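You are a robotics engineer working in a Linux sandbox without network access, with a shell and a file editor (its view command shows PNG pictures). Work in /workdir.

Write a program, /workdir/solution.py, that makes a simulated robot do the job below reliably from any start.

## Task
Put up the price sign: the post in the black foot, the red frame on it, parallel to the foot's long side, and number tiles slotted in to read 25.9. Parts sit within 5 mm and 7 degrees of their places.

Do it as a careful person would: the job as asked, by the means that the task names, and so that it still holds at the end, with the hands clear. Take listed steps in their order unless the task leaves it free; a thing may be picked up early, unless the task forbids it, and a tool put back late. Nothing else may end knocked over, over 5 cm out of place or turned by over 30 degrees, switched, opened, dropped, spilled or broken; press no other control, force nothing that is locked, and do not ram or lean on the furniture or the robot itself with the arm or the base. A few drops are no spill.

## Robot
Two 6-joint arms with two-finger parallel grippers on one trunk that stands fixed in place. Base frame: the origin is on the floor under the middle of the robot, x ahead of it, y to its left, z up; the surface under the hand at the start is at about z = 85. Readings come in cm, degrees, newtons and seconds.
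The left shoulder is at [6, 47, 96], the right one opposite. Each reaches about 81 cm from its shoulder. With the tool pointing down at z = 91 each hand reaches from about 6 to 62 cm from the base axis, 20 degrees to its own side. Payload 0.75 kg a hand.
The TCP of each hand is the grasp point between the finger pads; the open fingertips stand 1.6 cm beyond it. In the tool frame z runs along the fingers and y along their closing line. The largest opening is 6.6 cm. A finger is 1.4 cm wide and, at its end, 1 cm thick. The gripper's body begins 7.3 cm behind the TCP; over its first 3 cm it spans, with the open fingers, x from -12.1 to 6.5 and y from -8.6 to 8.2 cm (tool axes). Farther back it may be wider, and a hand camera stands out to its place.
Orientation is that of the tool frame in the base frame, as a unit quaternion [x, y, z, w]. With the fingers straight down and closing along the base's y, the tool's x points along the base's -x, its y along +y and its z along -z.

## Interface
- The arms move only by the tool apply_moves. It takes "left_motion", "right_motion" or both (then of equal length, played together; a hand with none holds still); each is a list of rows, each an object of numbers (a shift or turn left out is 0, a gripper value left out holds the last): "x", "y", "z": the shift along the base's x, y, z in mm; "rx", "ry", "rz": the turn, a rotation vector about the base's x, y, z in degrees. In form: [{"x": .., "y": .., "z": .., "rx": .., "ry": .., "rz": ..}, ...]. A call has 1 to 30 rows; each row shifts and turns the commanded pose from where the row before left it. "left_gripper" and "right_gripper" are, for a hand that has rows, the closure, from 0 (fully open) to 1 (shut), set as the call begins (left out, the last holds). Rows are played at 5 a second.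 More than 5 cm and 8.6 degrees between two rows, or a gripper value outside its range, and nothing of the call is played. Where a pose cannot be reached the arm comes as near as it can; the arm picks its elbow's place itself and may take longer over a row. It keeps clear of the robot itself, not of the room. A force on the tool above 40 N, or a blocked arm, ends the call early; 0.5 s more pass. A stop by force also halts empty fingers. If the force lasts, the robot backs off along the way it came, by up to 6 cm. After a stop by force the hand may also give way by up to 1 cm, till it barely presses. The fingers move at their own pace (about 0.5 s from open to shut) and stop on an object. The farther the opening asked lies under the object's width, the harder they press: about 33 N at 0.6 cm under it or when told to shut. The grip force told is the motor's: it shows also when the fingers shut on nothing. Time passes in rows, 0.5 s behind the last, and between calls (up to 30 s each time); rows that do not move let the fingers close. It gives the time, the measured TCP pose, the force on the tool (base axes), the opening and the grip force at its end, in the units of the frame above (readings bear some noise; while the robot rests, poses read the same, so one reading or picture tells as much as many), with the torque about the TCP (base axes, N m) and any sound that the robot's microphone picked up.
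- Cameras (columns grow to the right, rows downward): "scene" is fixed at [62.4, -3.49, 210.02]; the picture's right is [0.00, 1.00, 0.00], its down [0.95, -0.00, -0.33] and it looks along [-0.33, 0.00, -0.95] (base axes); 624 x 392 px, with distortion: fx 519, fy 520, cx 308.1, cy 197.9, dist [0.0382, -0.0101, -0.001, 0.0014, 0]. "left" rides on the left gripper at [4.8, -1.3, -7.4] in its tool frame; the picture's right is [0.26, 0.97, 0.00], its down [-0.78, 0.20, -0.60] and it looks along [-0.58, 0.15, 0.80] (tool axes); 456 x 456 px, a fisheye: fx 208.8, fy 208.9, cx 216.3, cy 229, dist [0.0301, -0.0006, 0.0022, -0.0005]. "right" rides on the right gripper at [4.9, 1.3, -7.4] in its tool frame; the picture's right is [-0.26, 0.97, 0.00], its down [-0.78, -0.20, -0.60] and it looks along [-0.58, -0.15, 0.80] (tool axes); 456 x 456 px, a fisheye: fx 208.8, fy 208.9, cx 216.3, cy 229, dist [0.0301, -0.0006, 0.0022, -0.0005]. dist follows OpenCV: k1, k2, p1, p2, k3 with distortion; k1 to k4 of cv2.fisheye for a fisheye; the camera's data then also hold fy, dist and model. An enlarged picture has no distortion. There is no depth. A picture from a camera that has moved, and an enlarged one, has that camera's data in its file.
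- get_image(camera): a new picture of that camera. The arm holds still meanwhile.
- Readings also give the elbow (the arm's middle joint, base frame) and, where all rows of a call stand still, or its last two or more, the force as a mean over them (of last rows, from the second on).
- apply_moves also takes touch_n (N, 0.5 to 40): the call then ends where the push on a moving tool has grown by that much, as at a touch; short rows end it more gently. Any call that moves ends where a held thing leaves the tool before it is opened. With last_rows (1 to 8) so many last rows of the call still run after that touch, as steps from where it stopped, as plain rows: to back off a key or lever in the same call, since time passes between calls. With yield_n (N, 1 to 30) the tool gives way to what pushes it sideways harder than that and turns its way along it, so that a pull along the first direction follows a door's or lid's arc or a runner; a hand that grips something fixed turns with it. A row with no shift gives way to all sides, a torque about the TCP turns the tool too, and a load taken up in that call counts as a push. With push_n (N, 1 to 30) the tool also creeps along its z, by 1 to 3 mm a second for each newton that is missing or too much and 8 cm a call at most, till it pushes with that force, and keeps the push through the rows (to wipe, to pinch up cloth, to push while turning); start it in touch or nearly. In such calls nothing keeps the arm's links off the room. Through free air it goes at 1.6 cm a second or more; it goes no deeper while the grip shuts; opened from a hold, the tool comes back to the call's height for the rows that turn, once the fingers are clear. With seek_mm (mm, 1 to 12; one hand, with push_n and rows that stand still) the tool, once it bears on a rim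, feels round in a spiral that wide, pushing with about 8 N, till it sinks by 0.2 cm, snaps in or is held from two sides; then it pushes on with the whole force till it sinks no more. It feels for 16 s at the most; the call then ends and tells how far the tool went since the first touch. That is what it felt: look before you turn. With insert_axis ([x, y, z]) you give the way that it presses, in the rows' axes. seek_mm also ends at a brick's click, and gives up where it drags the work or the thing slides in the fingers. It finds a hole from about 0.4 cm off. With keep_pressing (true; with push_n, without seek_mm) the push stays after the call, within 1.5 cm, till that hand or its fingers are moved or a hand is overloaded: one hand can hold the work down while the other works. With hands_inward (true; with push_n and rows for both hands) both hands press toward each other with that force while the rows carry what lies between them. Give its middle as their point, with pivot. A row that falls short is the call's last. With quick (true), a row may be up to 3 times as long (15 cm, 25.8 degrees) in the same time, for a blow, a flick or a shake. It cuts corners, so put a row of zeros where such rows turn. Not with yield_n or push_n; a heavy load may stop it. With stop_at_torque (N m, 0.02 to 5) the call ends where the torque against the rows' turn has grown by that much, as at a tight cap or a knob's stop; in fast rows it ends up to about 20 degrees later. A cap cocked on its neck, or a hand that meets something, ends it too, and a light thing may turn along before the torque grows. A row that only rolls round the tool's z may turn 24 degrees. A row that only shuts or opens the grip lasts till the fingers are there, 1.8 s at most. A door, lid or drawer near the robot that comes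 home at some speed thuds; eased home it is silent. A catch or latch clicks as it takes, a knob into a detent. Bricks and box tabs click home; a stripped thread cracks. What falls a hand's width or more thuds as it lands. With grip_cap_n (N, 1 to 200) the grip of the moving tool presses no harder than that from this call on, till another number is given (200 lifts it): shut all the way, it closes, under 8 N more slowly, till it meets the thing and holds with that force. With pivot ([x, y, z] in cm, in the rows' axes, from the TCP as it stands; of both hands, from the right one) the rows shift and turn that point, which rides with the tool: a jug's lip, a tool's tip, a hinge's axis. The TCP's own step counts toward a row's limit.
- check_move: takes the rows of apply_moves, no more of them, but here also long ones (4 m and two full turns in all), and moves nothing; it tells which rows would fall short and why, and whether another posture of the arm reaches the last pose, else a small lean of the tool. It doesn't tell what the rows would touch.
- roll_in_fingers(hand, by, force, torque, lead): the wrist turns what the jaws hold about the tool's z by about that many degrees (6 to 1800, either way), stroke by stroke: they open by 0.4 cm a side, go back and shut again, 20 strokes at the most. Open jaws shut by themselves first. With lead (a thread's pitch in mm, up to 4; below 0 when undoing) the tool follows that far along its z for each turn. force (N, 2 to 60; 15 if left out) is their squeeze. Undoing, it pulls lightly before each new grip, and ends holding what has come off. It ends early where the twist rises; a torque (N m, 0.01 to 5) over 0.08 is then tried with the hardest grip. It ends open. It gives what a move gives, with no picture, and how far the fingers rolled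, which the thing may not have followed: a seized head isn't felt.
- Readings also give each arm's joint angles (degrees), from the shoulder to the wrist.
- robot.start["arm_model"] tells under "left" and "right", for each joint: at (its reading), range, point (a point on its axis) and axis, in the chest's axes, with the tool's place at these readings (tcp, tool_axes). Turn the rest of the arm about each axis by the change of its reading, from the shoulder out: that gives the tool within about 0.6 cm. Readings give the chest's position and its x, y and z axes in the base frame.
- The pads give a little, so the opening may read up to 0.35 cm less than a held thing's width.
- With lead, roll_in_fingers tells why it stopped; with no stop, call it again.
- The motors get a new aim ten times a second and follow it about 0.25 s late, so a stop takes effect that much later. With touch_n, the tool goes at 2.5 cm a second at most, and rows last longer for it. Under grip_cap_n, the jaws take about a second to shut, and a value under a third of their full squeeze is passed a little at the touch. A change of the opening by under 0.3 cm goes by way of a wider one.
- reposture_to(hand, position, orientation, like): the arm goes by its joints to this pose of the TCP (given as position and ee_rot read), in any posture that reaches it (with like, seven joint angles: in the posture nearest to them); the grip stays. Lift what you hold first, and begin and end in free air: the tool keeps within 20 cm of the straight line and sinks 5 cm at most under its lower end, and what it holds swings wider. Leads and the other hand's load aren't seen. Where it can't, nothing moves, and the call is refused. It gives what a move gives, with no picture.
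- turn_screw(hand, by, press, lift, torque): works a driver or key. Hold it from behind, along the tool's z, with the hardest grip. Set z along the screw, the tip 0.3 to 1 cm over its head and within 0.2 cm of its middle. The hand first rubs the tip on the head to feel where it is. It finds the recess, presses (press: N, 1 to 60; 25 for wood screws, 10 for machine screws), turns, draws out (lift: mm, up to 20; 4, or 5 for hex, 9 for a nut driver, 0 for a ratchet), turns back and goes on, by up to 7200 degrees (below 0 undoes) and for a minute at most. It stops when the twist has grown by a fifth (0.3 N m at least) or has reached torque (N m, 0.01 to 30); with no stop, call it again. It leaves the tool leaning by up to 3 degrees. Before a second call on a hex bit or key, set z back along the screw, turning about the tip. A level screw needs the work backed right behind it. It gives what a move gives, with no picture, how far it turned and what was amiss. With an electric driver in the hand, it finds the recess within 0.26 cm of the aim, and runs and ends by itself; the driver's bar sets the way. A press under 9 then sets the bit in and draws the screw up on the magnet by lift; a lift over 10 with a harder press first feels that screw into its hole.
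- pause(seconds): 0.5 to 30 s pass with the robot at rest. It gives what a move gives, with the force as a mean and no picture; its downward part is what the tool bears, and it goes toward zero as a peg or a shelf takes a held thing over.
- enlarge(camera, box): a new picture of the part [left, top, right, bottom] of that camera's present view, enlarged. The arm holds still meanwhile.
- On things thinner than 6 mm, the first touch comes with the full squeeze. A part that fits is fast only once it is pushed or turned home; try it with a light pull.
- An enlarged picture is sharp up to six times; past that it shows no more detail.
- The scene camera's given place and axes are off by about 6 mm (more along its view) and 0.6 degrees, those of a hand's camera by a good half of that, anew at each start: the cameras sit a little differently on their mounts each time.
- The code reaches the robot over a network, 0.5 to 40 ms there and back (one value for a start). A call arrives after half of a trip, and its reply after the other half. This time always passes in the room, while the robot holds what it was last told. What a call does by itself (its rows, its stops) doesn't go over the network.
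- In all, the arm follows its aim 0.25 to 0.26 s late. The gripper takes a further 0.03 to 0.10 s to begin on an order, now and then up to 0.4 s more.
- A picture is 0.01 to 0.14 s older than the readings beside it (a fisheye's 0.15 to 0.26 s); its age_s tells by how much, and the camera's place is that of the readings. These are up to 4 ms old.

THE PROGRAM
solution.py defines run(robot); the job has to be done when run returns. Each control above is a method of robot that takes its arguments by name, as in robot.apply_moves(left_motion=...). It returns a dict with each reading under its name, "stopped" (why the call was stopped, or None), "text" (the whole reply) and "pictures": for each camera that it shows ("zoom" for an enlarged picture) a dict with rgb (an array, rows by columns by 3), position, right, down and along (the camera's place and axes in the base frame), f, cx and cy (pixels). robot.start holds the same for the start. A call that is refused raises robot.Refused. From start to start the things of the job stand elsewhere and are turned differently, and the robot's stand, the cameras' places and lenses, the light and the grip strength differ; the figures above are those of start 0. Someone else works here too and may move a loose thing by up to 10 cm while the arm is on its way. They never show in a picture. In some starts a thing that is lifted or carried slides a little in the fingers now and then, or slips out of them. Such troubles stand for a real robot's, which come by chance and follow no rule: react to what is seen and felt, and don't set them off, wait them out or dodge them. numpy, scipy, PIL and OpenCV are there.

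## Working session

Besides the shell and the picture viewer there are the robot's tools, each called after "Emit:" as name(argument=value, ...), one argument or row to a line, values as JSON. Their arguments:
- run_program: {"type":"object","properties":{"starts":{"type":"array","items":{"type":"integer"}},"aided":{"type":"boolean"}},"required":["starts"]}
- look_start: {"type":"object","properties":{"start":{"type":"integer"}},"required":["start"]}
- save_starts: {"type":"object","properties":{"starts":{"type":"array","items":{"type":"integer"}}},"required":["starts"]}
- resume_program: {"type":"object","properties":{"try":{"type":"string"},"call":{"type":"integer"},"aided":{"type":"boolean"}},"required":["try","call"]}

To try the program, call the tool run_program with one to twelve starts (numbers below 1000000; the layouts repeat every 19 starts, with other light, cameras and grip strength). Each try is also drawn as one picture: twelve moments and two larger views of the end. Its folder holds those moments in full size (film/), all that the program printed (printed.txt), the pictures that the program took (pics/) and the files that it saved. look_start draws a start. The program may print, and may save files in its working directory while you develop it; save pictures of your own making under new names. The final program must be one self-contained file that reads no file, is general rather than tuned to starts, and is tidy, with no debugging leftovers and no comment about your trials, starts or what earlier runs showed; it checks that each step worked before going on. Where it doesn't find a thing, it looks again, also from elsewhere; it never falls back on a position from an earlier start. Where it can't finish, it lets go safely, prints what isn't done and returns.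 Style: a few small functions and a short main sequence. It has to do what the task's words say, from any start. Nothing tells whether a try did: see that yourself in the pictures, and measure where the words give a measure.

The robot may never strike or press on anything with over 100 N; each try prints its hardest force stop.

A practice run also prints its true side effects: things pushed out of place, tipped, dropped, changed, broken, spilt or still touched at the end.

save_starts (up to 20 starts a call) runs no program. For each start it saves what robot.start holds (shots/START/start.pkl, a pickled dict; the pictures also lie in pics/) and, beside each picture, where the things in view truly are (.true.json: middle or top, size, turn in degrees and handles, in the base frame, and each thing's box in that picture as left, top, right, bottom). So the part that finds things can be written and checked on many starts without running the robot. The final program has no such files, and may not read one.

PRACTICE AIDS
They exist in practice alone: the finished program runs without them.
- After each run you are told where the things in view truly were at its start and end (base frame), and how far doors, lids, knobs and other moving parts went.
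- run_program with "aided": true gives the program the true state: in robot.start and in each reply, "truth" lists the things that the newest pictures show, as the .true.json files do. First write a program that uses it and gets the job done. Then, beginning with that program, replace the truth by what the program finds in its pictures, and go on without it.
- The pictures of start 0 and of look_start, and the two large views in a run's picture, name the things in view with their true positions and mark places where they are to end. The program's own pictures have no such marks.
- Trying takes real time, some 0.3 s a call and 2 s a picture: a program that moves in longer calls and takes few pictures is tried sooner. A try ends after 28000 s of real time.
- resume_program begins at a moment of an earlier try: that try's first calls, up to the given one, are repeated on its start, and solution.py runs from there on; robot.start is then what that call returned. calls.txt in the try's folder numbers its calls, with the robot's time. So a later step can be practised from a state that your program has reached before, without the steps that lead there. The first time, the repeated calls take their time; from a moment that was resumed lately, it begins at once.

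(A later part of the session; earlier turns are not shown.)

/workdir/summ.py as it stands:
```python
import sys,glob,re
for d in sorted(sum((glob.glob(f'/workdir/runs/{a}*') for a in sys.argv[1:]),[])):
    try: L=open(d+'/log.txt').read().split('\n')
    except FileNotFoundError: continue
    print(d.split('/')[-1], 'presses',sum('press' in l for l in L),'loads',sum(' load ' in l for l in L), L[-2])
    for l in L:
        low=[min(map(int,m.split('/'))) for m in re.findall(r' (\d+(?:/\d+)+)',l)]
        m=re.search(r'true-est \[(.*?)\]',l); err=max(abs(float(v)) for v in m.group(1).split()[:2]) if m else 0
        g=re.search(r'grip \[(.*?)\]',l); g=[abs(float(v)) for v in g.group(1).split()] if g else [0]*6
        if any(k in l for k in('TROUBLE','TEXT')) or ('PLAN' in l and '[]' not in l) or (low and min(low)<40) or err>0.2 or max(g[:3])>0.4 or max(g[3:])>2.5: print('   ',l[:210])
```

Emit:
run_program(
  starts=[160,147,148,149,150,151,152,153,154,155,156,157],
  aided=true,
)

```text
start 160: the program ran to its end; ended at 896 s after 401 calls; force stops 0; side effects: none; picture: runs/043_start160/film.png
truly, at the start (base frame, cm): sign foot middle [45.5, 5.8, 86.9], turned 84.0 degrees; sign post middle [40.4, -9.2, 91.1], turned -87.0 degrees; price frame middle [49.4, 21.8, 88.8], turned 168.0 degrees; number two tile middle [38.4, -27.3, 88.9], turned -87.0 degrees; number five tile middle [43.4, -14.6, 88.9], turned -87.0 degrees; number nine tile middle [44.0, -27.0, 88.9], turned -87.0 degrees; number eight tile middle [37.8, -14.9, 88.9], turned -87.0 degrees; number one tile middle [38.1, -21.1, 88.9], turned -87.0 degrees; number four tile middle [43.7, -20.8, 88.9], turned -87.0 degrees; tile holder middle [40.8, -18.9, 86.2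], turned -87.0 degrees; power switch middle [62.7, 30.5, 90.0], turned to 10.0 degrees (shut -10.0, open 10.0); clear key middle [67.5, 28.0, 89.9], slid to -0.0 (shut 0.0, open 0.3); left bench drawer middle [52.2, -11.2, 69.1], slid to 0.0 (shut 0.0, open 38.0); print key middle [67.5, 33.0, 89.9], slid to -0.0 (shut 0.0, open 0.3)
truly, at the end (base frame, cm): sign foot middle [42.1, 4.0, 86.9], turned 85.0 degrees; sign post middle [42.1, 4.0, 91.7], turned -5.0 degrees; price frame middle [42.1, 4.0, 98.6], turned -95.0 degrees; number two tile middle [42.4, 7.2, 101.1], turned -95.0 degrees; number five tile middle [42.0, 2.8, 101.1], turned -95.0 degrees; number nine tile middle [41.5, -2.3, 101.1], turned -95.0 degrees; number one tile middle [38.1, -21.1, 88.9], turned -87.0 degrees; number four tile middle [43.7, -20.8, 88.9], turned -87.0 degrees
truly, parts that move: power switch turns from -10 (shut) to 10 (open) degrees: 10 at the start, 10 to 10 on the way, 10 at the end; clear key slides from 0 (shut) to 3 (open) mm: -0 at the start, -0 to -0 on the way, -0 at the end; left bench drawer slides from 0 (shut) to 380 (open) mm: 0 at the start, 0 to 0 on the way, 0 at the end; print key slides from 0 (shut) to 3 (open) mm: -0 at the start, -0 to -0 on the way, -0 at the end; printer lid turns from 0 (shut) to 105 (open) degrees: -0 at the start, -0 to -0 on the way, -0 at the end; right bench drawer slides from 0 (shut) to 380 (open) mm: 0 at the start, 0 to 0 on the way, 0 at the end
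Setback: the foot is not where it was
Setback: the frame has moved
Setback: the frame has moved
Setback: the frame has moved

start 147: the program ran to its end; ended at 456 s after 182 calls; force stops 0; side effects: none; picture: runs/043_start147/film.png
truly, at the start (base frame, cm): sign foot middle [49.2, 10.0, 86.9], turned 154.0 degrees; sign post middle [47.4, -5.3, 91.1], turned -105.0 degrees; price frame middle [37.6, 11.6, 88.8], turned 86.0 degrees; number two tile middle [39.9, -21.9, 88.9], turned -105.0 degrees; number five tile middle [48.6, -11.4, 88.9], turned -105.0 degrees; number nine tile middle [45.3, -23.4, 88.9], turned -105.0 degrees; number eight tile middle [43.2, -9.9, 88.9], turned -105.0 degrees; power switch middle [62.7, 30.5, 90.0], turned to 10.0 degrees (shut -10.0, open 10.0); number one tile middle [41.6, -15.9, 88.9], turned -105.0 degrees; tile holder middle [44.8, -14.7, 86.2], turned -105.0 degrees; right bench drawer middle [52.2, -58.9, 69.1], slid to 0.0 (shut 0.0, open 38.0); clear key middle [67.5, 28.0, 89.9], slid to -0.0 (shut 0.0, open 0.3); number four tile middle [47.0, -17.4, 88.9], turned -105.0 degrees; print key middle [67.5, 33.0, 89.9], slid to -0.0 (shut 0.0, open 0.3)
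truly, at the end (base frame, cm): sign foot middle [48.7, 19.5, 86.9], turned 158.0 degrees; sign post middle [47.4, -5.3, 91.1], turned -105.0 degrees; price frame middle [37.8, 23.6, 88.8], turned 86.0 degrees; number two tile middle [39.9, -21.9, 88.9], turned -105.0 degrees; number five tile middle [48.6, -11.4, 88.9], turned -105.0 degrees; number nine tile middle [45.3, -23.4, 88.9], turned -105.0 degrees
truly, parts that move: power switch turns from -10 (shut) to 10 (open) degrees: 10 at the start, 10 to 10 on the way, 10 at the end; right bench drawer slides from 0 (shut) to 380 (open) mm: 0 at the start, 0 to 0 on the way, 0 at the end; clear key slides from 0 (shut) to 3 (open) mm: -0 at the start, -0 to -0 on the way, -0 at the end; print key slides from 0 (shut) to 3 (open) mm: -0 at the start, -0 to -0 on the way, -0 at the end; left bench drawer slides from 0 (shut) to 380 (open) mm: 0 at the start, 0 to 0 on the way, 0 at the end
Setback: the foot is not where it was
Setback: the arms cannot reach the sign
Setback: the arms cannot reach the sign
Setback: the arms cannot reach the sign
Setback: the arms cannot reach the sign
Setback: the arms cannot reach the sign
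Giving up: too many setbacks
Not done: the post is not in its place
Not done: the frame is not in its place
Not done: the tile 2 is not in its place
Not done: the tile 5 is not in its place
Not done: the tile 9 is not in its place

start 148: the program ran to its end; ended at 652 s after 296 calls; force stops 0; side effects: none; picture: runs/043_start148/film.png
truly, at the start (base frame, cm): sign foot middle [43.4, 0.4, 86.9], turned 164.0 degrees; sign post middle [41.4, -12.3, 91.1], turned -82.0 degrees; price frame middle [46.0, 18.9, 88.8], turned -122.0 degrees; number two tile middle [41.1, -30.5, 88.9], turned -82.0 degrees; number five tile middle [44.9, -17.5, 88.9], turned -82.0 degrees; number nine tile middle [46.7, -29.7, 88.9], turned -82.0 degrees; number eight tile middle [39.4, -18.2, 88.9], turned -82.0 degrees; right bench drawer middle [52.2, -63.9, 69.1], slid to 0.0 (shut 0.0, open 38.0); power switch middle [62.7, 25.5, 90.0], turned to 10.0 degrees (shut -10.0, open 10.0); number one tile middle [40.3, -24.4, 88.9], turned -82.0 degrees; tile holder middle [42.7, -22.0, 86.2], turned -82.0 degrees
truly, at the end (base frame, cm): sign foot middle [40.7, -3.3, 86.9], turned -170.0 degrees; sign post middle [40.7, -3.3, 91.7], turned -80.0 degrees; price frame middle [40.7, -3.3, 98.6], turned -170.0 degrees; number two tile middle [43.9, -2.8, 101.1], turned -170.0 degrees; number five tile middle [39.5, -3.6, 101.1], turned -170.0 degrees; number nine tile middle [34.5, -4.4, 101.1], turned -170.0 degrees; number one tile middle [40.1, -24.4, 88.9], turned -82.0 degrees; number four tile middle [45.7, -23.6, 88.9], turned -82.0 degrees; number eight tile middle [39.3, -18.3, 88.9], turned -82.0 degrees; tile holder middle [42.6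, -22.0, 86.2], turned -82.0 degrees
truly, parts that move: right bench drawer slides from 0 (shut) to 380 (open) mm: 0 at the start, 0 to 0 on the way, 0 at the end; power switch turns from -10 (shut) to 10 (open) degrees: 10 at the start, 10 to 10 on the way, 10 at the end; clear key slides from 0 (shut) to 3 (open) mm: -0 at the start, -0 to -0 on the way, -0 at the end; print key slides from 0 (shut) to 3 (open) mm: -0 at the start, -0 to -0 on the way, -0 at the end; left bench drawer slides from 0 (shut) to 380 (open) mm: 0 at the start, 0 to 0 on the way, 0 at the end

start 149: the program ran to its end; ended at 619 s after 282 calls; force stops 0; side effects: none; picture: runs/043_start149/film.png
truly, at the start (base frame, cm): sign foot middle [49.9, 0.4, 86.9], turned 33.0 degrees; sign post middle [48.8, -17.3, 91.1], turned -98.0 degrees; price frame middle [48.9, 20.1, 88.8], turned 24.0 degrees; number two tile middle [43.4, -34.7, 88.9], turned -98.0 degrees; number five tile middle [50.8, -23.2, 88.9], turned -98.0 degrees; number nine tile middle [49.0, -35.5, 88.9], turned -98.0 degrees; power switch middle [62.7, 20.5, 90.0], turned to 10.0 degrees (shut -10.0, open 10.0); clear key middle [67.5, 18.0, 89.9], slid to -0.0 (shut 0.0, open 0.3); print key middle [67.5, 23.0, 89.9], slid to -0.0 (shut 0.0, open 0.3); right bench drawer middle [52.2, -68.9, 69.1], slid to 0.0 (shut 0.0, open 38.0); number eight tile middle [45.2, -22.4, 88.9], turned -98.0 degrees
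truly, at the end (base frame, cm): sign foot middle [42.0, 0.0, 86.9], turned 76.0 degrees; sign post middle [42.0, 0.0, 91.7], turned -14.0 degrees; price frame middle [42.0, 0.0, 98.6], turned -104.0 degrees; number two tile middle [42.8, 3.1, 101.1], turned -104.0 degrees; number five tile middle [41.7, -1.1, 101.1], turned -104.0 degrees; number nine tile middle [40.5, -6.1, 101.1], turned -104.0 degrees; number one tile middle [44.2, -28.5, 88.9], turned -98.0 degrees; number four tile middle [49.8, -29.4, 88.9], turned -98.0 degrees; number eight tile middle [45.2, -22.4, 88.9], turned -99.0 degrees; tile holder middle [47.3, -27.0, 86.2], turned -98.0 degrees
truly, parts that move: power switch turns from -10 (shut) to 10 (open) degrees: 10 at the start, 10 to 10 on the way, 10 at the end; clear key slides from 0 (shut) to 3 (open) mm: -0 at the start, -0 to -0 on the way, -0 at the end; print key slides from 0 (shut) to 3 (open) mm: -0 at the start, -0 to -0 on the way, -0 at the end; right bench drawer slides from 0 (shut) to 380 (open) mm: 0 at the start, 0 to 0 on the way, 0 at the end; left bench drawer slides from 0 (shut) to 380 (open) mm: 0 at the start, 0 to 0 on the way, 0 at the end; printer lid turns from 0 (shut) to 105 (open) degrees: -0 at the start, -0 to -0 on the way, -0 at the end

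start 150: the program ran to its end; ended at 686 s after 312 calls; force stops 0; side effects: none; picture: runs/043_start150/film.png
truly, at the start (base frame, cm): sign foot middle [37.8, 0.6, 86.9], turned -6.0 degrees; sign post middle [44.9, -12.6, 91.1], turned -103.0 degrees; price frame middle [37.1, 14.8, 88.8], turned -177.0 degrees; number two tile middle [38.2, -29.5, 88.9], turned -103.0 degrees; number five tile middle [46.4, -18.7, 88.9], turned -103.0 degrees; number nine tile middle [43.6, -30.8, 88.9], turned -103.0 degrees; number eight tile middle [40.9, -17.4, 88.9], turned -103.0 degrees; number one tile middle [39.5, -23.5, 88.9], turned -103.0 degrees; number four tile middle [45.0, -24.7, 88.9], turned -103.0 degrees; tile holder middle [42.7, -22.2, 86.2], turned -103.0 degrees; power switch middle [52.7, 25.5, 90.0], turned to 10.0 degrees (shut -10.0, open 10.0); clear key middle [57.5, 23.0, 89.9], slid to -0.0 (shut 0.0, open 0.3); print key middle [57.5, 28.0, 89.9], slid to -0.0 (shut 0.0, open 0.3); left bench drawer middle [42.2, -16.2, 69.1], slid to 0.0 (shut 0.0, open 38.0); right-foot cream plush mule middle [67.0, -12.6, 88.8], turned -87.0 degrees; left-foot cream plush mule middle [67.0, -24.9, 88.7], turned -93.0 degrees
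truly, at the end (base frame, cm): sign foot middle [34.7, -1.8, 86.9], turned 6.0 degrees; sign post middle [34.7, -1.7, 91.7], turned 7.0 degrees; price frame middle [34.7, -1.8, 98.6], turned -173.0 degrees; number two tile middle [38.0, -1.4, 101.1], turned -173.0 degrees; number five tile middle [33.6, -1.9, 101.1], turned -173.0 degrees; number nine tile middle [28.5, -2.5, 101.1], turned -173.0 degrees; number one tile middle [39.3, -23.5, 88.9], turned -103.0 degrees; number four tile middle [44.8, -24.7, 88.9], turned -103.0 degrees
truly, parts that move: power switch turns from -10 (shut) to 10 (open) degrees: 10 at the start, 10 to 10 on the way, 10 at the end; clear key slides from 0 (shut) to 3 (open) mm: -0 at the start, -0 to -0 on the way, -0 at the end; print key slides from 0 (shut) to 3 (open) mm: -0 at the start, -0 to -0 on the way, -0 at the end; left bench drawer slides from 0 (shut) to 380 (open) mm: 0 at the start, 0 to 0 on the way, 0 at the end; printer lid turns from 0 (shut) to 105 (open) degrees: -0 at the start, -0 to -0 on the way, -0 at the end

start 151: the program ran to its end; ended at 689 s after 321 calls; force stops 0; side effects: none; picture: runs/043_start151/film.png
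truly, at the start (base frame, cm): sign foot middle [37.0, 1.0, 86.9], turned -178.0 degrees; sign post middle [37.4, -13.1, 91.1], turned -82.0 degrees; price frame middle [38.7, 25.2, 88.8], turned -162.0 degrees; number two tile middle [37.0, -31.3, 88.9], turned -82.0 degrees; number five tile middle [40.9, -18.2, 88.9], turned -82.0 degrees; number nine tile middle [42.6, -30.5, 88.9], turned -82.0 degrees; number eight tile middle [35.4, -19.0, 88.9], turned -82.0 degrees; number one tile middle [36.2, -25.1, 88.9], turned -82.0 degrees; number four tile middle [41.7, -24.4, 88.9], turned -82.0 degrees; tile holder middle [38.7, -22.8, 86.2], turned -82.0 degrees; power switch middle [52.7, 25.5, 90.0], turned to 10.0 degrees (shut -10.0, open 10.0); clear key middle [57.5, 23.0, 89.9], slid to -0.0 (shut 0.0, open 0.3); print key middle [57.5, 28.0, 89.9], slid to -0.0 (shut 0.0, open 0.3); left bench drawer middle [42.2, -16.2, 69.1], slid to 0.0 (shut 0.0, open 38.0); right-foot cream plush mule middle [67.0, -12.6, 88.8], turned -87.0 degrees
truly, at the end (base frame, cm): sign foot middle [35.1, -2.6, 86.9], turned -178.0 degrees; sign post middle [35.1, -2.6, 91.7], turned 3.0 degrees; price frame middle [35.0, -2.6, 98.6], turned -177.0 degrees; number two tile middle [38.3, -2.4, 101.1], turned -177.0 degrees; number five tile middle [33.9, -2.6, 101.1], turned -177.0 degrees; number nine tile middle [28.8, -2.9, 101.1], turned -177.0 degrees; number one tile middle [36.1, -25.1, 88.9], turned -82.0 degrees; number four tile middle [41.7, -24.4, 88.9], turned -82.0 degrees; number eight tile middle [35.3, -19.0, 88.9], turned -83.0 degrees; tile holder middle [38.6, -22.8, 86.2], turned -82.0 degrees
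truly, parts that move: power switch turns from -10 (shut) to 10 (open) degrees: 10 at the start, 10 to 10 on the way, 10 at the end; clear key slides from 0 (shut) to 3 (open) mm: -0 at the start, -0 to -0 on the way, -0 at the end; print key slides from 0 (shut) to 3 (open) mm: -0 at the start, -0 to -0 on the way, -0 at the end; left bench drawer slides from 0 (shut) to 380 (open) mm: 0 at the start, 0 to 0 on the way, 0 at the end; printer lid turns from 0 (shut) to 105 (open) degrees: -0 at the start, -0 to -0 on the way, -0 at the end

start 152: the program ran to its end; ended at 582 s after 266 calls; force stops 0; side effects: none; picture: runs/043_start152/film.png
truly, at the start (base frame, cm): sign foot middle [33.4, 2.4, 86.9], turned 90.0 degrees; sign post middle [31.7, -12.1, 91.1], turned -72.0 degrees; price frame middle [36.3, 19.0, 88.8], turned 3.0 degrees; number two tile middle [34.5, -30.1, 88.9], turned -72.0 degrees; number five tile middle [36.0, -16.6, 88.9], turned -72.0 degrees; number nine tile middle [39.8, -28.4, 88.9], turned -72.0 degrees; number eight tile middle [30.7, -18.3, 88.9], turned -72.0 degrees; number one tile middle [32.6, -24.2, 88.9], turned -72.0 degrees; number four tile middle [37.9, -22.5, 88.9], turned -72.0 degrees; tile holder middle [34.7, -21.5, 86.2], turned -72.0 degrees; power switch middle [52.7, 20.5, 90.0], turned to 10.0 degrees (shut -10.0, open 10.0); clear key middle [57.5, 18.0, 89.9], slid to -0.0 (shut 0.0, open 0.3); print key middle [57.5, 23.0, 89.9], slid to -0.0 (shut 0.0, open 0.3); left bench drawer middle [42.2, -21.2, 69.1], slid to 0.0 (shut 0.0, open 38.0); price station middle [66.5, 11.5, 95.7], turned -90.0 degrees; right-foot cream plush mule middle [67.0, -17.6, 88.8], turned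 -87.0 degrees
truly, at the end (base frame, cm): sign foot middle [33.4, 2.4, 86.9], turned 90.0 degrees; sign post middle [33.4, 2.4, 91.7], turned 0.0 degrees; price frame middle [33.4, 2.4, 98.6], turned -90.0 degrees; number two tile middle [33.3, 5.6, 101.1], turned -90.0 degrees; number five tile middle [33.3, 1.2, 101.1], turned -90.0 degrees; number nine tile middle [33.4, -3.9, 101.1], turned -90.0 degrees; number one tile middle [32.6, -24.2, 88.9], turned -72.0 degrees; number four tile middle [37.9, -22.5, 88.9], turned -72.0 degrees; number eight tile middle [30.7, -18.3, 88.9], turned -72.0 degrees; tile holder middle [34.6, -21.5, 86.2], turned -72.0 degrees
truly, parts that move: power switch turns from -10 (shut) to 10 (open) degrees: 10 at the start, 10 to 10 on the way, 10 at the end; clear key slides from 0 (shut) to 3 (open) mm: -0 at the start, -0 to -0 on the way, -0 at the end; print key slides from 0 (shut) to 3 (open) mm: -0 at the start, -0 to -0 on the way, -0 at the end; left bench drawer slides from 0 (shut) to 380 (open) mm: 0 at the start, 0 to 0 on the way, 0 at the end; printer lid turns from 0 (shut) to 105 (open) degrees: -0 at the start, -0 to -0 on the way, -0 at the end

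start 153: the program ran to its end; ended at 575 s after 276 calls; force stops 0; side effects: none; picture: runs/043_start153/film.png
truly, at the start (base frame, cm): sign foot middle [39.3, -0.8, 86.9], turned 47.0 degrees; sign post middle [31.0, -16.5, 91.1], turned -85.0 degrees; price frame middle [39.1, 18.7, 88.8], turned -80.0 degrees; number two tile middle [29.6, -34.7, 88.9], turned -85.0 degrees; number five tile middle [34.2, -21.9, 88.9], turned -85.0 degrees; number nine tile middle [35.2, -34.2, 88.9], turned -85.0 degrees; number eight tile middle [28.6, -22.3, 88.9], turned -85.0 degrees; number one tile middle [29.1, -28.5, 88.9], turned -85.0 degrees; number four tile middle [34.7, -28.0, 88.9], turned -85.0 degrees; tile holder middle [31.8, -26.3, 86.2], turned -85.0 degrees; power switch middle [52.7, 20.5, 90.0], turned to 10.0 degrees (shut -10.0, open 10.0); clear key middle [57.5, 18.0, 89.9], slid to -0.0 (shut 0.0, open 0.3); print key middle [57.5, 23.0, 89.9], slid to -0.0 (shut 0.0, open 0.3); price station middle [66.5, 11.5, 95.7], turned -90.0 degrees; left bench drawer middle [42.2, -21.2, 69.1], slid to 0.0 (shut 0.0, open 38.0)
truly, at the end (base frame, cm): sign foot middle [39.2, -0.5, 86.9], turned 73.0 degrees; sign post middle [39.2, -0.5, 91.7], turned -17.0 degrees; price frame middle [39.2, -0.5, 98.6], turned -107.0 degrees; number two tile middle [40.1, 2.7, 101.1], turned -107.0 degrees; number five tile middle [38.8, -1.6, 101.1], turned -107.0 degrees; number nine tile middle [37.4, -6.5, 101.1], turned -107.0 degrees; number one tile middle [29.0, -28.5, 88.9], turned -86.0 degrees; number four tile middle [34.6, -28.1, 88.9], turned -86.0 degrees; number eight tile middle [28.6, -22.3, 88.9], turned -86.0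 degrees; tile holder middle [31.7, -26.3, 86.2], turned -86.0 degrees
truly, parts that move: power switch turns from -10 (shut) to 10 (open) degrees: 10 at the start, 10 to 10 on the way, 10 at the end; clear key slides from 0 (shut) to 3 (open) mm: -0 at the start, -0 to -0 on the way, -0 at the end; print key slides from 0 (shut) to 3 (open) mm: -0 at the start, -0 to -0 on the way, -0 at the end; left bench drawer slides from 0 (shut) to 380 (open) mm: 0 at the start, 0 to 0 on the way, 0 at the end; printer lid turns from 0 (shut) to 105 (open) degrees: -0 at the start, -0 to -0 on the way, -0 at the end; right bench drawer slides from 0 (shut) to 380 (open) mm: 0 at the start, 0 to 0 on the way, 0 at the end

start 154: the program ran to its end; ended at 543 s after 258 calls; force stops 0; side effects: none; picture: runs/043_start154/film.png
truly, at the start (base frame, cm): sign foot middle [38.8, 0.5, 86.9], turned 86.0 degrees; sign post middle [36.9, -15.0, 91.1], turned -82.0 degrees; price frame middle [39.4, 22.1, 88.8], turned -47.0 degrees; number two tile middle [36.7, -33.2, 88.9], turned -82.0 degrees; number five tile middle [40.4, -20.1, 88.9], turned -82.0 degrees; number nine tile middle [42.2, -32.4, 88.9], turned -82.0 degrees; number eight tile middle [34.9, -20.9, 88.9], turned -82.0 degrees; power switch middle [52.7, 25.5, 90.0], turned to 10.0 degrees (shut -10.0, open 10.0); number one tile middle [35.8, -27.1, 88.9], turned -82.0 degrees; number four tile middle [41.3, -26.3, 88.9], turned -82.0 degrees; tile holder middle [38.3, -24.7, 86.2], turned -82.0 degrees; clear key middle [57.5, 23.0, 89.9], slid to -0.0 (shut 0.0, open 0.3); print key middle [57.5, 28.0, 89.9], slid to -0.0 (shut 0.0, open 0.3); price station middle [66.5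, 16.5, 95.7], turned -90.0 degrees; left bench drawer middle [42.2, -16.2, 69.1], slid to 0.0 (shut 0.0, open 38.0); right-foot cream plush mule middle [67.0, -12.6, 88.8], turned -87.0 degrees
truly, at the end (base frame, cm): sign foot middle [38.8, 0.5, 86.9], turned 86.0 degrees; sign post middle [38.8, 0.5, 91.7], turned -4.0 degrees; price frame middle [38.8, 0.5, 98.6], turned -94.0 degrees; number two tile middle [38.9, 3.8, 101.1], turned -94.0 degrees; number five tile middle [38.6, -0.6, 101.1], turned -94.0 degrees; number nine tile middle [38.3, -5.7, 101.1], turned -94.0 degrees; number one tile middle [35.8, -27.1, 88.9], turned -81.0 degrees; number four tile middle [41.3, -26.3, 88.9], turned -81.0 degrees; number eight tile middle [34.8, -21.0, 88.9], turned -82.0 degrees; tile holder middle [38.2, -24.7, 86.2], turned -81.0 degrees
truly, parts that move: power switch turns from -10 (shut) to 10 (open) degrees: 10 at the start, 10 to 10 on the way, 10 at the end; clear key slides from 0 (shut) to 3 (open) mm: -0 at the start, -0 to -0 on the way, -0 at the end; print key slides from 0 (shut) to 3 (open) mm: -0 at the start, -0 to -0 on the way, -0 at the end; left bench drawer slides from 0 (shut) to 380 (open) mm: 0 at the start, 0 to 0 on the way, 0 at the end; printer lid turns from 0 (shut) to 105 (open) degrees: -0 at the start, -0 to -0 on the way, -0 at the end

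start 155: the program ran to its end; ended at 541 s after 264 calls; force stops 0; side effects: none; picture: runs/043_start155/film.png
truly, at the start (base frame, cm): sign foot middle [35.0, -7.7, 86.9], turned -164.0 degrees; sign post middle [43.8, -26.6, 91.1], turned -101.0 degrees; price frame middle [39.9, 7.6, 88.8], turned 28.0 degrees; number two tile middle [37.5, -43.7, 88.9], turned -101.0 degrees; number five tile middle [45.4, -32.7, 88.9], turned -101.0 degrees; number nine tile middle [43.0, -44.8, 88.9], turned -101.0 degrees; number eight tile middle [40.0, -31.6, 88.9], turned -101.0 degrees; number one tile middle [38.7, -37.6, 88.9], turned -101.0 degrees; power switch middle [52.7, 10.5, 90.0], turned to 10.0 degrees (shut -10.0, open 10.0); number four tile middle [44.2, -38.7, 88.9], turned -101.0 degrees; tile holder middle [41.9, -36.2, 86.2], turned -101.0 degrees; clear key middle [57.5, 8.0, 89.9], slid to -0.0 (shut 0.0, open 0.3); print key middle [57.5, 13.0, 89.9], slid to -0.0 (shut 0.0, open 0.3); price station middle [66.5, 1.5, 95.7], turned -90.0 degrees; right-foot cream plush mule middle [67.0, -27.6, 88.8], turned -87.0 degrees
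truly, at the end (base frame, cm): sign foot middle [35.0, -7.7, 86.9], turned -164.0 degrees; sign post middle [35.0, -7.7, 91.7], turned 16.0 degrees; price frame middle [35.0, -7.7, 98.6], turned 16.0 degrees; number two tile middle [31.8, -8.6, 101.1], turned 16.0 degrees; number five tile middle [36.0, -7.4, 101.1], turned 16.0 degrees; number nine tile middle [40.9, -6.1, 101.1], turned 16.0 degrees; number one tile middle [38.7, -37.6, 88.9], turned -101.0 degrees; number four tile middle [44.2, -38.7, 88.9], turned -101.0 degrees; number eight tile middle [39.9, -31.6, 88.9], turned -101.0 degrees; tile holder middle [41.8, -36.2, 86.2], turned -101.0 degrees
truly, parts that move: power switch turns from -10 (shut) to 10 (open) degrees: 10 at the start, 10 to 10 on the way, 10 at the end; clear key slides from 0 (shut) to 3 (open) mm: -0 at the start, -0 to -0 on the way, -0 at the end; print key slides from 0 (shut) to 3 (open) mm: -0 at the start, -0 to -0 on the way, -0 at the end; left bench drawer slides from 0 (shut) to 380 (open) mm: 0 at the start, 0 to 0 on the way, 0 at the end; printer lid turns from 0 (shut) to 105 (open) degrees: -0 at the start, -0 to -0 on the way, -0 at the end

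start 156: the program ran to its end; ended at 910 s after 397 calls; force stops 0; side effects: none; picture: runs/043_start156/film.png
truly, at the start (base frame, cm): sign foot middle [36.1, 0.0, 86.9], turned -17.0 degrees; sign post middle [30.7, -15.5, 91.1], turned -63.0 degrees; price frame middle [36.2, 19.2, 88.8], turned 19.0 degrees; number two tile middle [36.3, -32.8, 88.9], turned -63.0 degrees; number five tile middle [35.7, -19.3, 88.9], turned -63.0 degrees; number nine tile middle [41.3, -30.3, 88.9], turned -63.0 degrees; number eight tile middle [30.7, -21.8, 88.9], turned -63.0 degrees; power switch middle [52.7, 20.5, 90.0], turned to 10.0 degrees (shut -10.0, open 10.0); number four tile middle [38.5, -24.8, 88.9], turned -63.0 degrees; number one tile middle [33.5, -27.3, 88.9], turned -63.0 degrees; tile holder middle [35.1, -24.3, 86.2], turned -63.0 degrees; clear key middle [57.5, 18.0, 89.9], slid to -0.0 (shut 0.0, open 0.3); print key middle [57.5, 23.0, 89.9], slid to -0.0 (shut 0.0, open 0.3); price station middle [66.5, 11.5, 95.7], turned -90.0 degrees; right-foot cream plush mule middle [67.0, -17.6, 88.8], turned -87.0 degrees
truly, at the end (base frame, cm): sign foot middle [32.4, 0.3, 86.9], turned 8.0 degrees; sign post middle [32.4, 0.3, 91.7], turned 8.0 degrees; price frame middle [32.4, 0.3, 98.6], turned -172.0 degrees; number two tile middle [35.7, 0.7, 101.1], turned -172.0 degrees; number five tile middle [31.3, 0.1, 101.1], turned -172.0 degrees; number nine tile middle [26.2, -0.6, 101.1], turned -172.0 degrees; number one tile middle [33.4, -27.4, 88.9], turned -63.0 degrees; number eight tile middle [30.6, -21.8, 88.9], turned -63.0 degrees; number four tile middle [38.4, -24.8, 88.9], turned -63.0 degrees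; tile holder middle [35.0, -24.3, 86.2], turned -63.0 degrees
truly, parts that move: power switch turns from -10 (shut) to 10 (open) degrees: 10 at the start, 10 to 10 on the way, 10 at the end; clear key slides from 0 (shut) to 3 (open) mm: -0 at the start, -0 to -0 on the way, -0 at the end; print key slides from 0 (shut) to 3 (open) mm: -0 at the start, -0 to -0 on the way, -0 at the end; left bench drawer slides from 0 (shut) to 380 (open) mm: 0 at the start, 0 to 0 on the way, 0 at the end; printer lid turns from 0 (shut) to 105 (open) degrees: -0 at the start, -0 to -0 on the way, -0 at the end

start 157: the program ran to its end; ended at 622 s after 292 calls; force stops 0; side effects: none; picture: runs/043_start157/film.png
truly, at the start (base frame, cm): sign foot middle [31.7, -2.5, 86.9], turned 173.0 degrees; sign post middle [38.5, -19.3, 91.1], turned -86.0 degrees; price frame middle [43.1, 3.1, 88.8], turned -91.0 degrees; number two tile middle [37.1, -37.5, 88.9], turned -86.0 degrees; number five tile middle [41.7, -24.7, 88.9], turned -86.0 degrees; number nine tile middle [42.6, -37.0, 88.9], turned -86.0 degrees; number eight tile middle [36.1, -25.1, 88.9], turned -86.0 degrees; number one tile middle [36.6, -31.3, 88.9], turned -86.0 degrees; number four tile middle [42.2, -30.9, 88.9], turned -86.0 degrees; tile holder middle [39.2, -29.1, 86.2], turned -86.0 degrees; power switch middle [52.7, 15.5, 90.0], turned to 10.0 degrees (shut -10.0, open 10.0); clear key middle [57.5, 13.0, 89.9], slid to -0.0 (shut 0.0, open 0.3); print key middle [57.5, 18.0, 89.9], slid to -0.0 (shut 0.0, open 0.3); price station middle [66.5, 6.5, 95.7], turned -90.0 degrees; right-foot cream plush mule middle [67.0, -22.6, 88.8], turned -87.0 degrees
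truly, at the end (base frame, cm): sign foot middle [31.7, -2.5, 86.9], turned 173.0 degrees; sign post middle [31.7, -2.5, 91.7], turned -7.0 degrees; price frame middle [31.6, -2.5, 98.6], turned 172.0 degrees; number two tile middle [34.9, -2.9, 101.1], turned 172.0 degrees; number five tile middle [30.6, -2.3, 101.1], turned 172.0 degrees; number nine tile middle [25.5, -1.6, 101.1], turned 172.0 degrees; number one tile middle [36.5, -31.3, 88.9], turned -85.0 degrees; number eight tile middle [36.0, -25.1, 88.9], turned -86.0 degrees; number four tile middle [42.1, -30.9, 88.9], turned -85.0 degrees; tile holder middle [39.1, -29.1, 86.2], turned -85.0 degrees
truly, parts that move: power switch turns from -10 (shut) to 10 (open) degrees: 10 at the start, 10 to 10 on the way, 10 at the end; clear key slides from 0 (shut) to 3 (open) mm: -0 at the start, -0 to -0 on the way, -0 at the end; print key slides from 0 (shut) to 3 (open) mm: -0 at the start, -0 to -0 on the way, -0 at the end; left bench drawer slides from 0 (shut) to 380 (open) mm: 0 at the start, 0 to 0 on the way, 0 at the end; printer lid turns from 0 (shut) to 105 (open) degrees: -0 at the start, -0 to -0 on the way, -0 at the end; right bench drawer slides from 0 (shut) to 380 (open) mm: 0 at the start, 0 to 0 on the way, 0 at the end
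```

```bash
cd /workdir && python summ.py 043 | cut -c1-220; cat runs/043_start147/log.txt | cut -c1-200 | head -60
```

```text
043_start147 presses 1 loads 0 [182 456s] END cpu 201
    [41 99s] PLAN 180 [('frame', [0.0, 12.0], 0), ('foot', [-10.0, -6.0], -85)] 11s
    [90 228s] TROUBLE the foot is not where it was
    [109 269s] TROUBLE the arms cannot reach the sign
    [131 325s] TROUBLE the arms cannot reach the sign
    [148 369s] TROUBLE the arms cannot reach the sign
    [165 412s] TROUBLE the arms cannot reach the sign
    [182 456s] TROUBLE the arms cannot reach the sign
    [182 456s] TROUBLE too many setbacks
043_start148 presses 5 loads 10 [296 652s] END cpu 96
    [44 115s] PLAN 0 [('foot', [-2.0, -3.0], 26)] 5s
    [176 396s] s029 load tile off [-0.30  0.32  2.70  0.50 -1.08 -0.80] grip [ 0.20 -0.01  0.44 -0.43  1.35  0.16] 83/88/100/83 83/95/100/100 true-est [ 0.01 -0.06 -0.03] yaw -0 tilts 2 0
    [272 598s] s039 load tile off [-1.10  0.14  3.00  1.65  4.02  0.23] grip [-0.03  0.00  0.29 -0.20 -3.82  0.20] 88/93/99/94 100/85/88/94 true-est [ 0.03 -0.03 -0.08] yaw -0 tilts 4 0
    [279 608s] s040 load tile off [-0.03  0.09  1.26  0.01  0.10 -0.32] grip [ 0.00  0.00  0.27 -0.31 -3.98  0.28] 80/95/95/90 83/85/100/95 true-est [-0.03  0.07 -0.05] yaw -1 tilts 0 0
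043_start149 presses 5 loads 10 [282 618s] END cpu 88
    [36 84s] PLAN 0 [('foot', [-8.0, -0.0], 45)] 18s
    [177 396s] s028 load tile off [-0.04 -0.03  1.11  0.12 -0.01  0.47] grip [ 0.29 -0.01  0.41 -0.57  0.34 -0.11] 98/80/95/76 90/80/98/100 true-est [-0.01 -0.08 -0.05] yaw -0 tilts 0 0
043_start150 presses 5 loads 10 [312 686s] END cpu 91
    [45 104s] PLAN 0 [('foot', [-3.0, -2.0], 13)] 2s
    [93 210s] s018 load post off [-0.31 -0.12  3.19 -0.16  1.89  0.86] grip [-0.04 -0.00  0.42 -0.15  0.38  0.03] 92/100/94/100 85/82/89/86 true-est [-0.02 -0.02 -0.09] yaw 0 tilts 2 0
    [102 223s] s019 load post off [-0.05  0.13  0.92 -0.49  0.23  0.56] grip [-0.08 -0.00  0.49 -0.30  0.72  0.01] 100/100/89/100 88/81/83/78 true-est [-0.05 -0.02 -0.01] yaw 0 tilts 0 0
    [195 425s] s029 load tile off [-0.10 -0.14  1.18  0.15  0.54  0.36] grip [ 0.03 -0.01  0.16 -0.70  0.12  0.13] 95/76/23/75 98/92/100/100 true-est [0.01 0.05 0.01] yaw -0 tilts 0 0
043_start151 presses 7 loads 12 [321 689s] END cpu 90
    [38 86s] PLAN 180 [('foot', [-2.0, -3.0], 0)] 1s
    [179 365s]   seated frame True share 0.93 height 0.00 true-est [ 0.10 -0.25 -0.09] yaw -0 tilts 0 0
    [225 472s] s031 look left foot [ 0.01 -0.05 -0.35  0.09 -0.02  0.12] 79/22
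    [250 530s] s034 load tile off [ 0.20 -0.12  2.43 -0.18 -1.35  1.65] grip [ 0.21 -0.01  0.57 -0.12  1.76  0.18] 86/83/96/74 75/79/96/94 true-est [-0.01  0.03 -0.19] yaw 0 tilts 2 1
    [257 540s] s035 load tile off [-0.04 -0.06  1.13 -0.19  0.00 -0.22] grip [ 0.25 -0.01  0.59 -0.11  1.67  0.23] 76/56/91/69 76/93/97/92 true-est [ 0.02 -0.09 -0.09] yaw 0 tilts 1 1
043_start152 presses 5 loads 10 [266 582s] END cpu 71
    [105 232s] s017 load frame off [-0.21 -0.51  2.72 -2.45  1.98 -0.12] grip [ 0.17 -0.01 -0.06  0.35  0.26 -0.16] 97/100/90/95 86/88/98/78 true-est [ 0.24  0.12 -0.16] yaw 0 tilts 3 0
    [112 241s] s018 load frame off [ 0.01 -0.10  1.18  0.29 -0.32 -0.28] grip [ 0.16 -0.02 -0.07  0.30  0.23 -0.19] 96/100/100/94 91/91/96/93 true-est [ 0.22  0.18 -0.13] yaw 0 tilts 1 0
043_start153 presses 5 loads 10 [276 575s] END cpu 71
    [37 78s] PLAN 180 [('foot', [0.0, 0.0], 26)] 1s
043_start154 presses 5 loads 10 [258 543s] END cpu 68
    [171 361s]   seated tile True share 1.00 height 0.00 true-est [ 0.01 -0.21  0.00] yaw 0 tilts 3 0
043_start155 presses 5 loads 10 [264 541s] END cpu 58
    [149 308s] s022 load tile off [-0.22  0.06  2.62  0.11  0.05  0.17] grip [ 0.47 -0.00  0.24  0.18 -0.22  0.11] 88/87/76/94 100/94/100/85 true-est [-0.07  0.02 -0.06] yaw -0 tilts 0 0
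    [156 316s] s023 load tile off [ 0.03 -0.00  1.32 -0.08 -0.16  0.43] grip [ 0.48  0.00  0.22  0.09 -0.25  0.06] 92/90/79/94 97/98/100/89 true-est [-0.01 -0.01  0.04] yaw 1 tilts 0 0
    [194 396s] s027 load tile off [-0.05  0.35  2.07 -2.76  2.48  0.48] grip [ 0.28  0.00  0.44 -0.01  1.58  0.00] 93/84/87/86 94/78/100/92 true-est [ 0.08 -0.00 -0.02] yaw -0 tilts 4 0
    [201 404s] s028 load tile off [ 0.02 -0.08  1.26 -0.40 -0.42 -0.16] grip [ 0.31 -0.00  0.49  0.06  1.33  0.06] 92/91/92/83 97/93/100/93 true-est [ 0.02 -0.02 -0.01] yaw 0 tilts 0 0
043_start156 presses 9 loads 18 [397 910s] END cpu 185
    [46 106s] PLAN 180 [('foot', [-4.0, 0.0], 26)] 5s
    [52 121s] s011 look right foot [-0.44  0.43  0.23 -0.69  1.18 -0.43] 90/5
    [146 332s] s024 load frame off [ 0.31  0.04  3.28  1.42 -2.56 -0.60] grip [ 0.12  0.04  0.33  0.76  2.54 -0.13] 82/7/84/0 24/77/93/77 true-est [-0.14  0.09 -0.23] yaw 1 tilts 3 0
    [154 351s] s025 load frame off [ 0.04  0.24  1.01  0.71 -0.26 -0.58] grip [ 0.12  0.04  0.32  0.72  2.48 -0.12] 87/77/100/66 99/74/90/75 true-est [-0.04  0.41 -0.06] yaw 1 tilts 2 0
    [168 377s] s026 load frame off [ 0.36  0.26  0.67  0.57 -2.97 -0.42] grip [ 0.20  0.04  0.40  0.73  5.51 -0.07] 92/70/98/65 97/71/74/76 true-est [ 0.01  0.55 -0.11] yaw 1 tilts 4 0
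    [175 393s] s027 load frame off [-0.06  0.47  1.35 -0.56  0.44 -0.07] grip [ 0.20  0.04  0.42  0.74  5.68 -0.12] 96/59/77/54 99/69/80/71 true-est [-0.05  1.02 -0.30] yaw 2 tilts 3 0
    [182 408s] s028 load frame off [ 0.06  0.23  1.28  0.83  0.08 -0.38] grip [ 0.20  0.04  0.41  0.72  5.65 -0.10] 90/71/55/65 99/70/81/69 true-est [ 0.02  1.19 -0.43] yaw 2 tilts 2 0
    [196 439s] s029 load frame off [ 0.01  0.25  1.04  0.71 -0.06 -0.23] grip [ 0.20  0.04  0.42  0.74  5.70 -0.13] 93/73/52/62 98/71/63/72 true-est [ 0.00  1.42 -0.49] yaw 2 tilts 3 0
    [212 475s] s030 load frame off [ 0.07  0.21  0.82  0.93 -0.23  0.19] grip [ 0.20  0.04  0.43  0.77  5.78 -0.15] 90/71/59/67 99/70/54/71 true-est [-0.02  1.57 -0.47] yaw 3 tilts 4 0
    [226 513s] s031 load frame off [-0.98  0.63  0.36 -1.76 -0.20  0.38] grip [ 0.20  0.05  0.43  0.82  5.86 -0.17] 86/66/98/50 50/70/48/72 true-est [-1.15  2.29 -0.01] yaw 2 tilts 5 0
    [233 537s] s032 load frame off [ 0.37  0.20  1.44  1.18 -2.67 -0.01] grip [ 0.27  0.03  0.50  0.86  9.45 -0.01] 99/74/97/69 45/74/24/69 true-est [-1.08  2.35 -0.59] yaw 2 tilts 6 0
    [240 560s] s033 load frame off [ 1.12 -2.71  0.45 -4.22 -2.11  1.19] grip [ 0.30  0.04  0.56  0.98 10.23 -0.11] 97/89/100/91 94/79/100/79 true-est [-0.06 -0.03  0.01] yaw 1 tilts 5 0
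    [374 856s] s047 load tile off [ 0.15 -0.21  3.21  1.27 -0.67  0.83] grip [-0.10 -0.00  0.01 -0.29 -0.02  0.03] 77/80/86/60 97/95/92/94 true-est [-0.02 -0.23  0.04] yaw 0 tilts 1 0
043_start157 presses 6 loads 11 [292 622s] END cpu 77
    [181 377s] s026 load tile off [ 0.21 -0.32  0.91 -0.59 -2.05  0.11] grip [ 0.14 -0.01  0.36 -0.69  2.53 -0.15] 95/61/91/75 97/87/99/100 true-est [ 0.07 -0.02 -0.04] yaw -1 tilts 2 0
043_start160 presses 5 loads 10 [401 896s] END cpu 151
    [41 105s] PLAN 180 [('foot', [-3.0, -2.0], 0)] 10s
    [49 131s] TROUBLE the foot is not where it was
    [65 165s] PLAN 180 [('foot', [-3.0, -2.0], 0)] 9s
    [155 373s] TROUBLE the frame has moved
    [179 424s] TROUBLE the frame has moved
    [203 474s] TROUBLE the frame has moved
[4 11s] s001 find foot scene [49.75 10.44 87.08] x [-0.91  0.42  0.00] z [0.00 0.00 1.00] 99 [49.2, 10.0, 86.9] 154.0 0
[5 11s] s002 find frame scene [38.39 12.83 90.58] x [0.05 1.00 0.00] z [0.00 0.00 1.00] 66 [37.6, 11.6, 88.8] 86.0 0
[6 11s] s003 find holder scene [ 45.63 -14.51  86.36] x [-0.25 -0.97  0.00] z [0.00 0.00 1.00] 98 None None None
[10 24s] s004 find frame left [38.51 12.92 90.58] x [0.05 1.00 0.00] z [0.00 0.00 1.00] 84 [37.6, 11.6, 88.8] 86.0 0
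[13 42s]   see left aside 0 tilt 30 dist 16 strain 0.00
[15 42s] s005 mount left [ 4.37 -0.87 -7.24] ['0.79', '1.00', '0.96']
[18 43s] s006 look left foot [-0.29 -0.02 -0.33 -1.21 -2.31  2.63] 92/96
[22 59s]   see right aside 1 tilt 30 dist 21 strain 0.87
[24 59s] s007 mount right [ 4.74  1.16 -7.46] ['1.00', '0.99', '0.98']
[27 60s] s008 look right foot [-0.40 -0.53 -0.22 -2.64 -0.79  0.16] 100/97
[31 76s]   see left aside 0 tilt 35 dist 17 strain 0.00
[34 77s] s009 look left frame [-0.16 -0.02 -0.11  0.13  1.26  0.65] 86/88
[37 90s]   see right aside 0 tilt 35 dist 16 strain 0.00
[40 91s] s010 look right holder [-0.25  0.19  0.27  0.27  0.91  0.00] 76/88
[41 99s] PLAN 180 [('frame', [0.0, 12.0], 0), ('foot', [-10.0, -6.0], -85)] 11s
[41 99s] GRASP frame left x -1.1 heading 180 tilt 30  strain 0.00
[47 122s] s011 look left frame [ 0.35  0.07 -0.09 -0.16  0.64  0.26] 80/100
[51 130s] s012 look left frame [ 0.19  0.03  0.12 -0.29  2.49  0.45] 64/86
[53 138s]   held 1.09 [-0.01  0.00 -0.02  0.00 -0.37  0.00]
[60 158s]   press (0.04 0.16 1.03|3) (-0.03 0.16 0.13|4) (-0.15 0.02 -0.03|7) (-0.18 -0.07 -0.04|13)
[66 172s] s013 find foot scene [49.75 10.44 87.08] x [-0.91  0.42  0.00] z [0.00 0.00 1.00] 99 [49.2, 10.0, 86.9] 154.0 0
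[69 172s] s014 find frame scene [38.35 24.79 90.58] x [0.05 1.00 0.00] z [0.00 0.00 1.00] 64 [37.8, 23.6, 88.8] 86.0 0
[70 172s] s015 find holder scene [ 45.61 -14.50  86.36] x [-0.25 -0.97  0.00] z [0.00 0.00 1.00] 97 [44.8, -14.7, 86.2] -105.0 0
[76 188s] s016 find frame left [38.70 24.87 90.58] x [0.06 1.00 0.00] z [0.00 0.00 1.00] 29 [37.8, 23.6, 88.8] 86.0 0
[81 207s] s017 find frame right [38.54 24.97 90.58] x [0.05 1.00 0.00] z [0.00 0.00 1.00] 96 [37.8, 23.6, 88.8] 86.0 0
[82 214s] GRASP foot left x 0.0 heading 180 tilt 30  strain 0.00
[87 222s] s018 look left foot [ 0.08 -0.23  0.23 -0.46 -0.95  0.02] 94/82
[90 228s] TROUBLE the foot is not where it was
[90 228s] s019 look left foot [ 0.08 -0.23  0.23 -0.46 -0.95  0.02] 1
[98 240s] s020 find foot scene [49.17 19.93 87.08] x [-0.93  0.36  0.00] z [0.00 0.00 1.00] 99 [48.7, 19.5, 86.9] 158.0 0
[101 240s] s021 find frame scene [38.34 24.77 90.58] x [0.05 1.00 0.00] z [0.00 0.00 1.00] 63 [37.8, 23.6, 88.8] 86.0 0
[102 240s] s022 find holder scene [ 45.63 -14.51  86.36] x [-0.25 -0.97  0.00] z [0.00 0.00 1.00] 97 [44.8, -14.7, 86.2] -105.0 0
[108 256s] s023 find frame left [38.73 24.89 90.58] x [0.05 1.00 0.00] z [0.00 0.00 1.00] 24 [37.8, 23.6, 88.8] 86.0 0
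[109 269s] TROUBLE the arms cannot reach the sign
[115 285s] s024 find foot scene [49.14 19.90 87.08] x [-0.93  0.36  0.00] z [0.00 0.00 1.00] 98 [48.7, 19.5, 86.9] 158.0 0
[118 285s] s025 find frame scene [38.35 24.79 90.58] x [0.05 1.00 0.00] z [0.00 0.00 1.00] 64 [37.8, 23.6, 88.8] 86.0 0
[119 285s] s026 find holder scene [ 45.62 -14.51  86.36] x [-0.25 -0.97  0.00] z [0.00 0.00 1.00] 98 [44.8, -14.7, 86.2] -105.0 0
[125 300s] s027 find frame left [38.71 24.86 90.58] x [0.05 1.00 0.00] z [0.00 0.00 1.00] 21 [37.8, 23.6, 88.8] 86.0 0
[130 319s] s028 find frame right [38.54 24.92 90.58] x [0.05 1.00 0.00] z [0.00 0.00 1.00] 96 [37.8, 23.6, 88.8] 86.0 0
[131 325s] TROUBLE the arms cannot reach the sign
[137 341s] s029 find foot scene [49.15 19.93 87.08] x [-0.93  0.36  0.00] z [0.00 0.00 1.00] 98 [48.7, 19.5, 86.9] 158.0 0
[140 341s] s030 find frame scene [38.34 24.78 90.58] x [0.05 1.00 0.00] z [0.00 0.00 1.00] 64 [37.8, 23.6, 88.8] 86.0 0
[141 341s] s031 find holder scene [ 45.63 -14.51  86.36] x [-0.25 -0.97  0.00] z [0.00 0.00 1.00] 97 [44.8, -14.7, 86.2] -105.0 0
[147 356s] s032 find frame left [38.53 25.04 90.58] x [0.05 1.00 0.00] z [0.00 0.00 1.00] 85 [37.8, 23.6, 88.8] 86.0 0
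[148 369s] TROUBLE the arms cannot reach the sign
[154 384s] s033 find foot scene [49.18 19.98 87.08] x [-0.93  0.36  0.00] z [0.00 0.00 1.00] 98 [48.7, 19.5, 86.9] 158.0 0
[157 384s] s034 find frame scene [38.35 24.83 90.58] x [0.05 1.00 0.00] z [0.00 0.00 1.00] 63 [37.8, 23.6, 88.8] 86.0 0
[158 384s] s035 find holder scene [ 45.62 -14.52  86.36] x [-0.25 -0.97  0.00] z [0.00 0.00 1.00] 98 [44.8, -14.7, 86.2] -105.0 0
[164 398s] s036 find frame left [38.71 24.94 90.58] x [0.05 1.00 0.00] z [0.00 0.00 1.00] 28 [37.8, 23.6, 88.8] 86.0 0
[165 412s] TROUBLE the arms cannot reach the sign
[171 428s] s037 find foot scene [49.13 19.89 87.08] x [-0.93  0.36  0.00] z [0.00 0.00 1.00] 98 [48.7, 19.5, 86.9] 158.0 0
[174 428s] s038 find frame scene [38.35 24.83 90.58] x [0.05 1.00 0.00] z [0.00 0.00 1.00] 65 [37.8, 23.6, 88.8] 86.0 0
[175 428s] s039 find holder scene [ 45.61 -14.50  86.36] x [-0.25 -0.97  0.00] z [0.00 0.00 1.00] 98 [44.8, -14.7, 86.2] -105.0 0
[181 443s] s040 find frame left [38.64 24.93 90.58] x [0.05 1.00 0.00] z [0.00 0.00 1.00] 24 [37.8, 23.6, 88.8] 86.0 0
[182 456s] TROUBLE the arms cannot reach the sign
[182 456s] TROUBLE too many setbacks
[182 456s] END cpu 201
```

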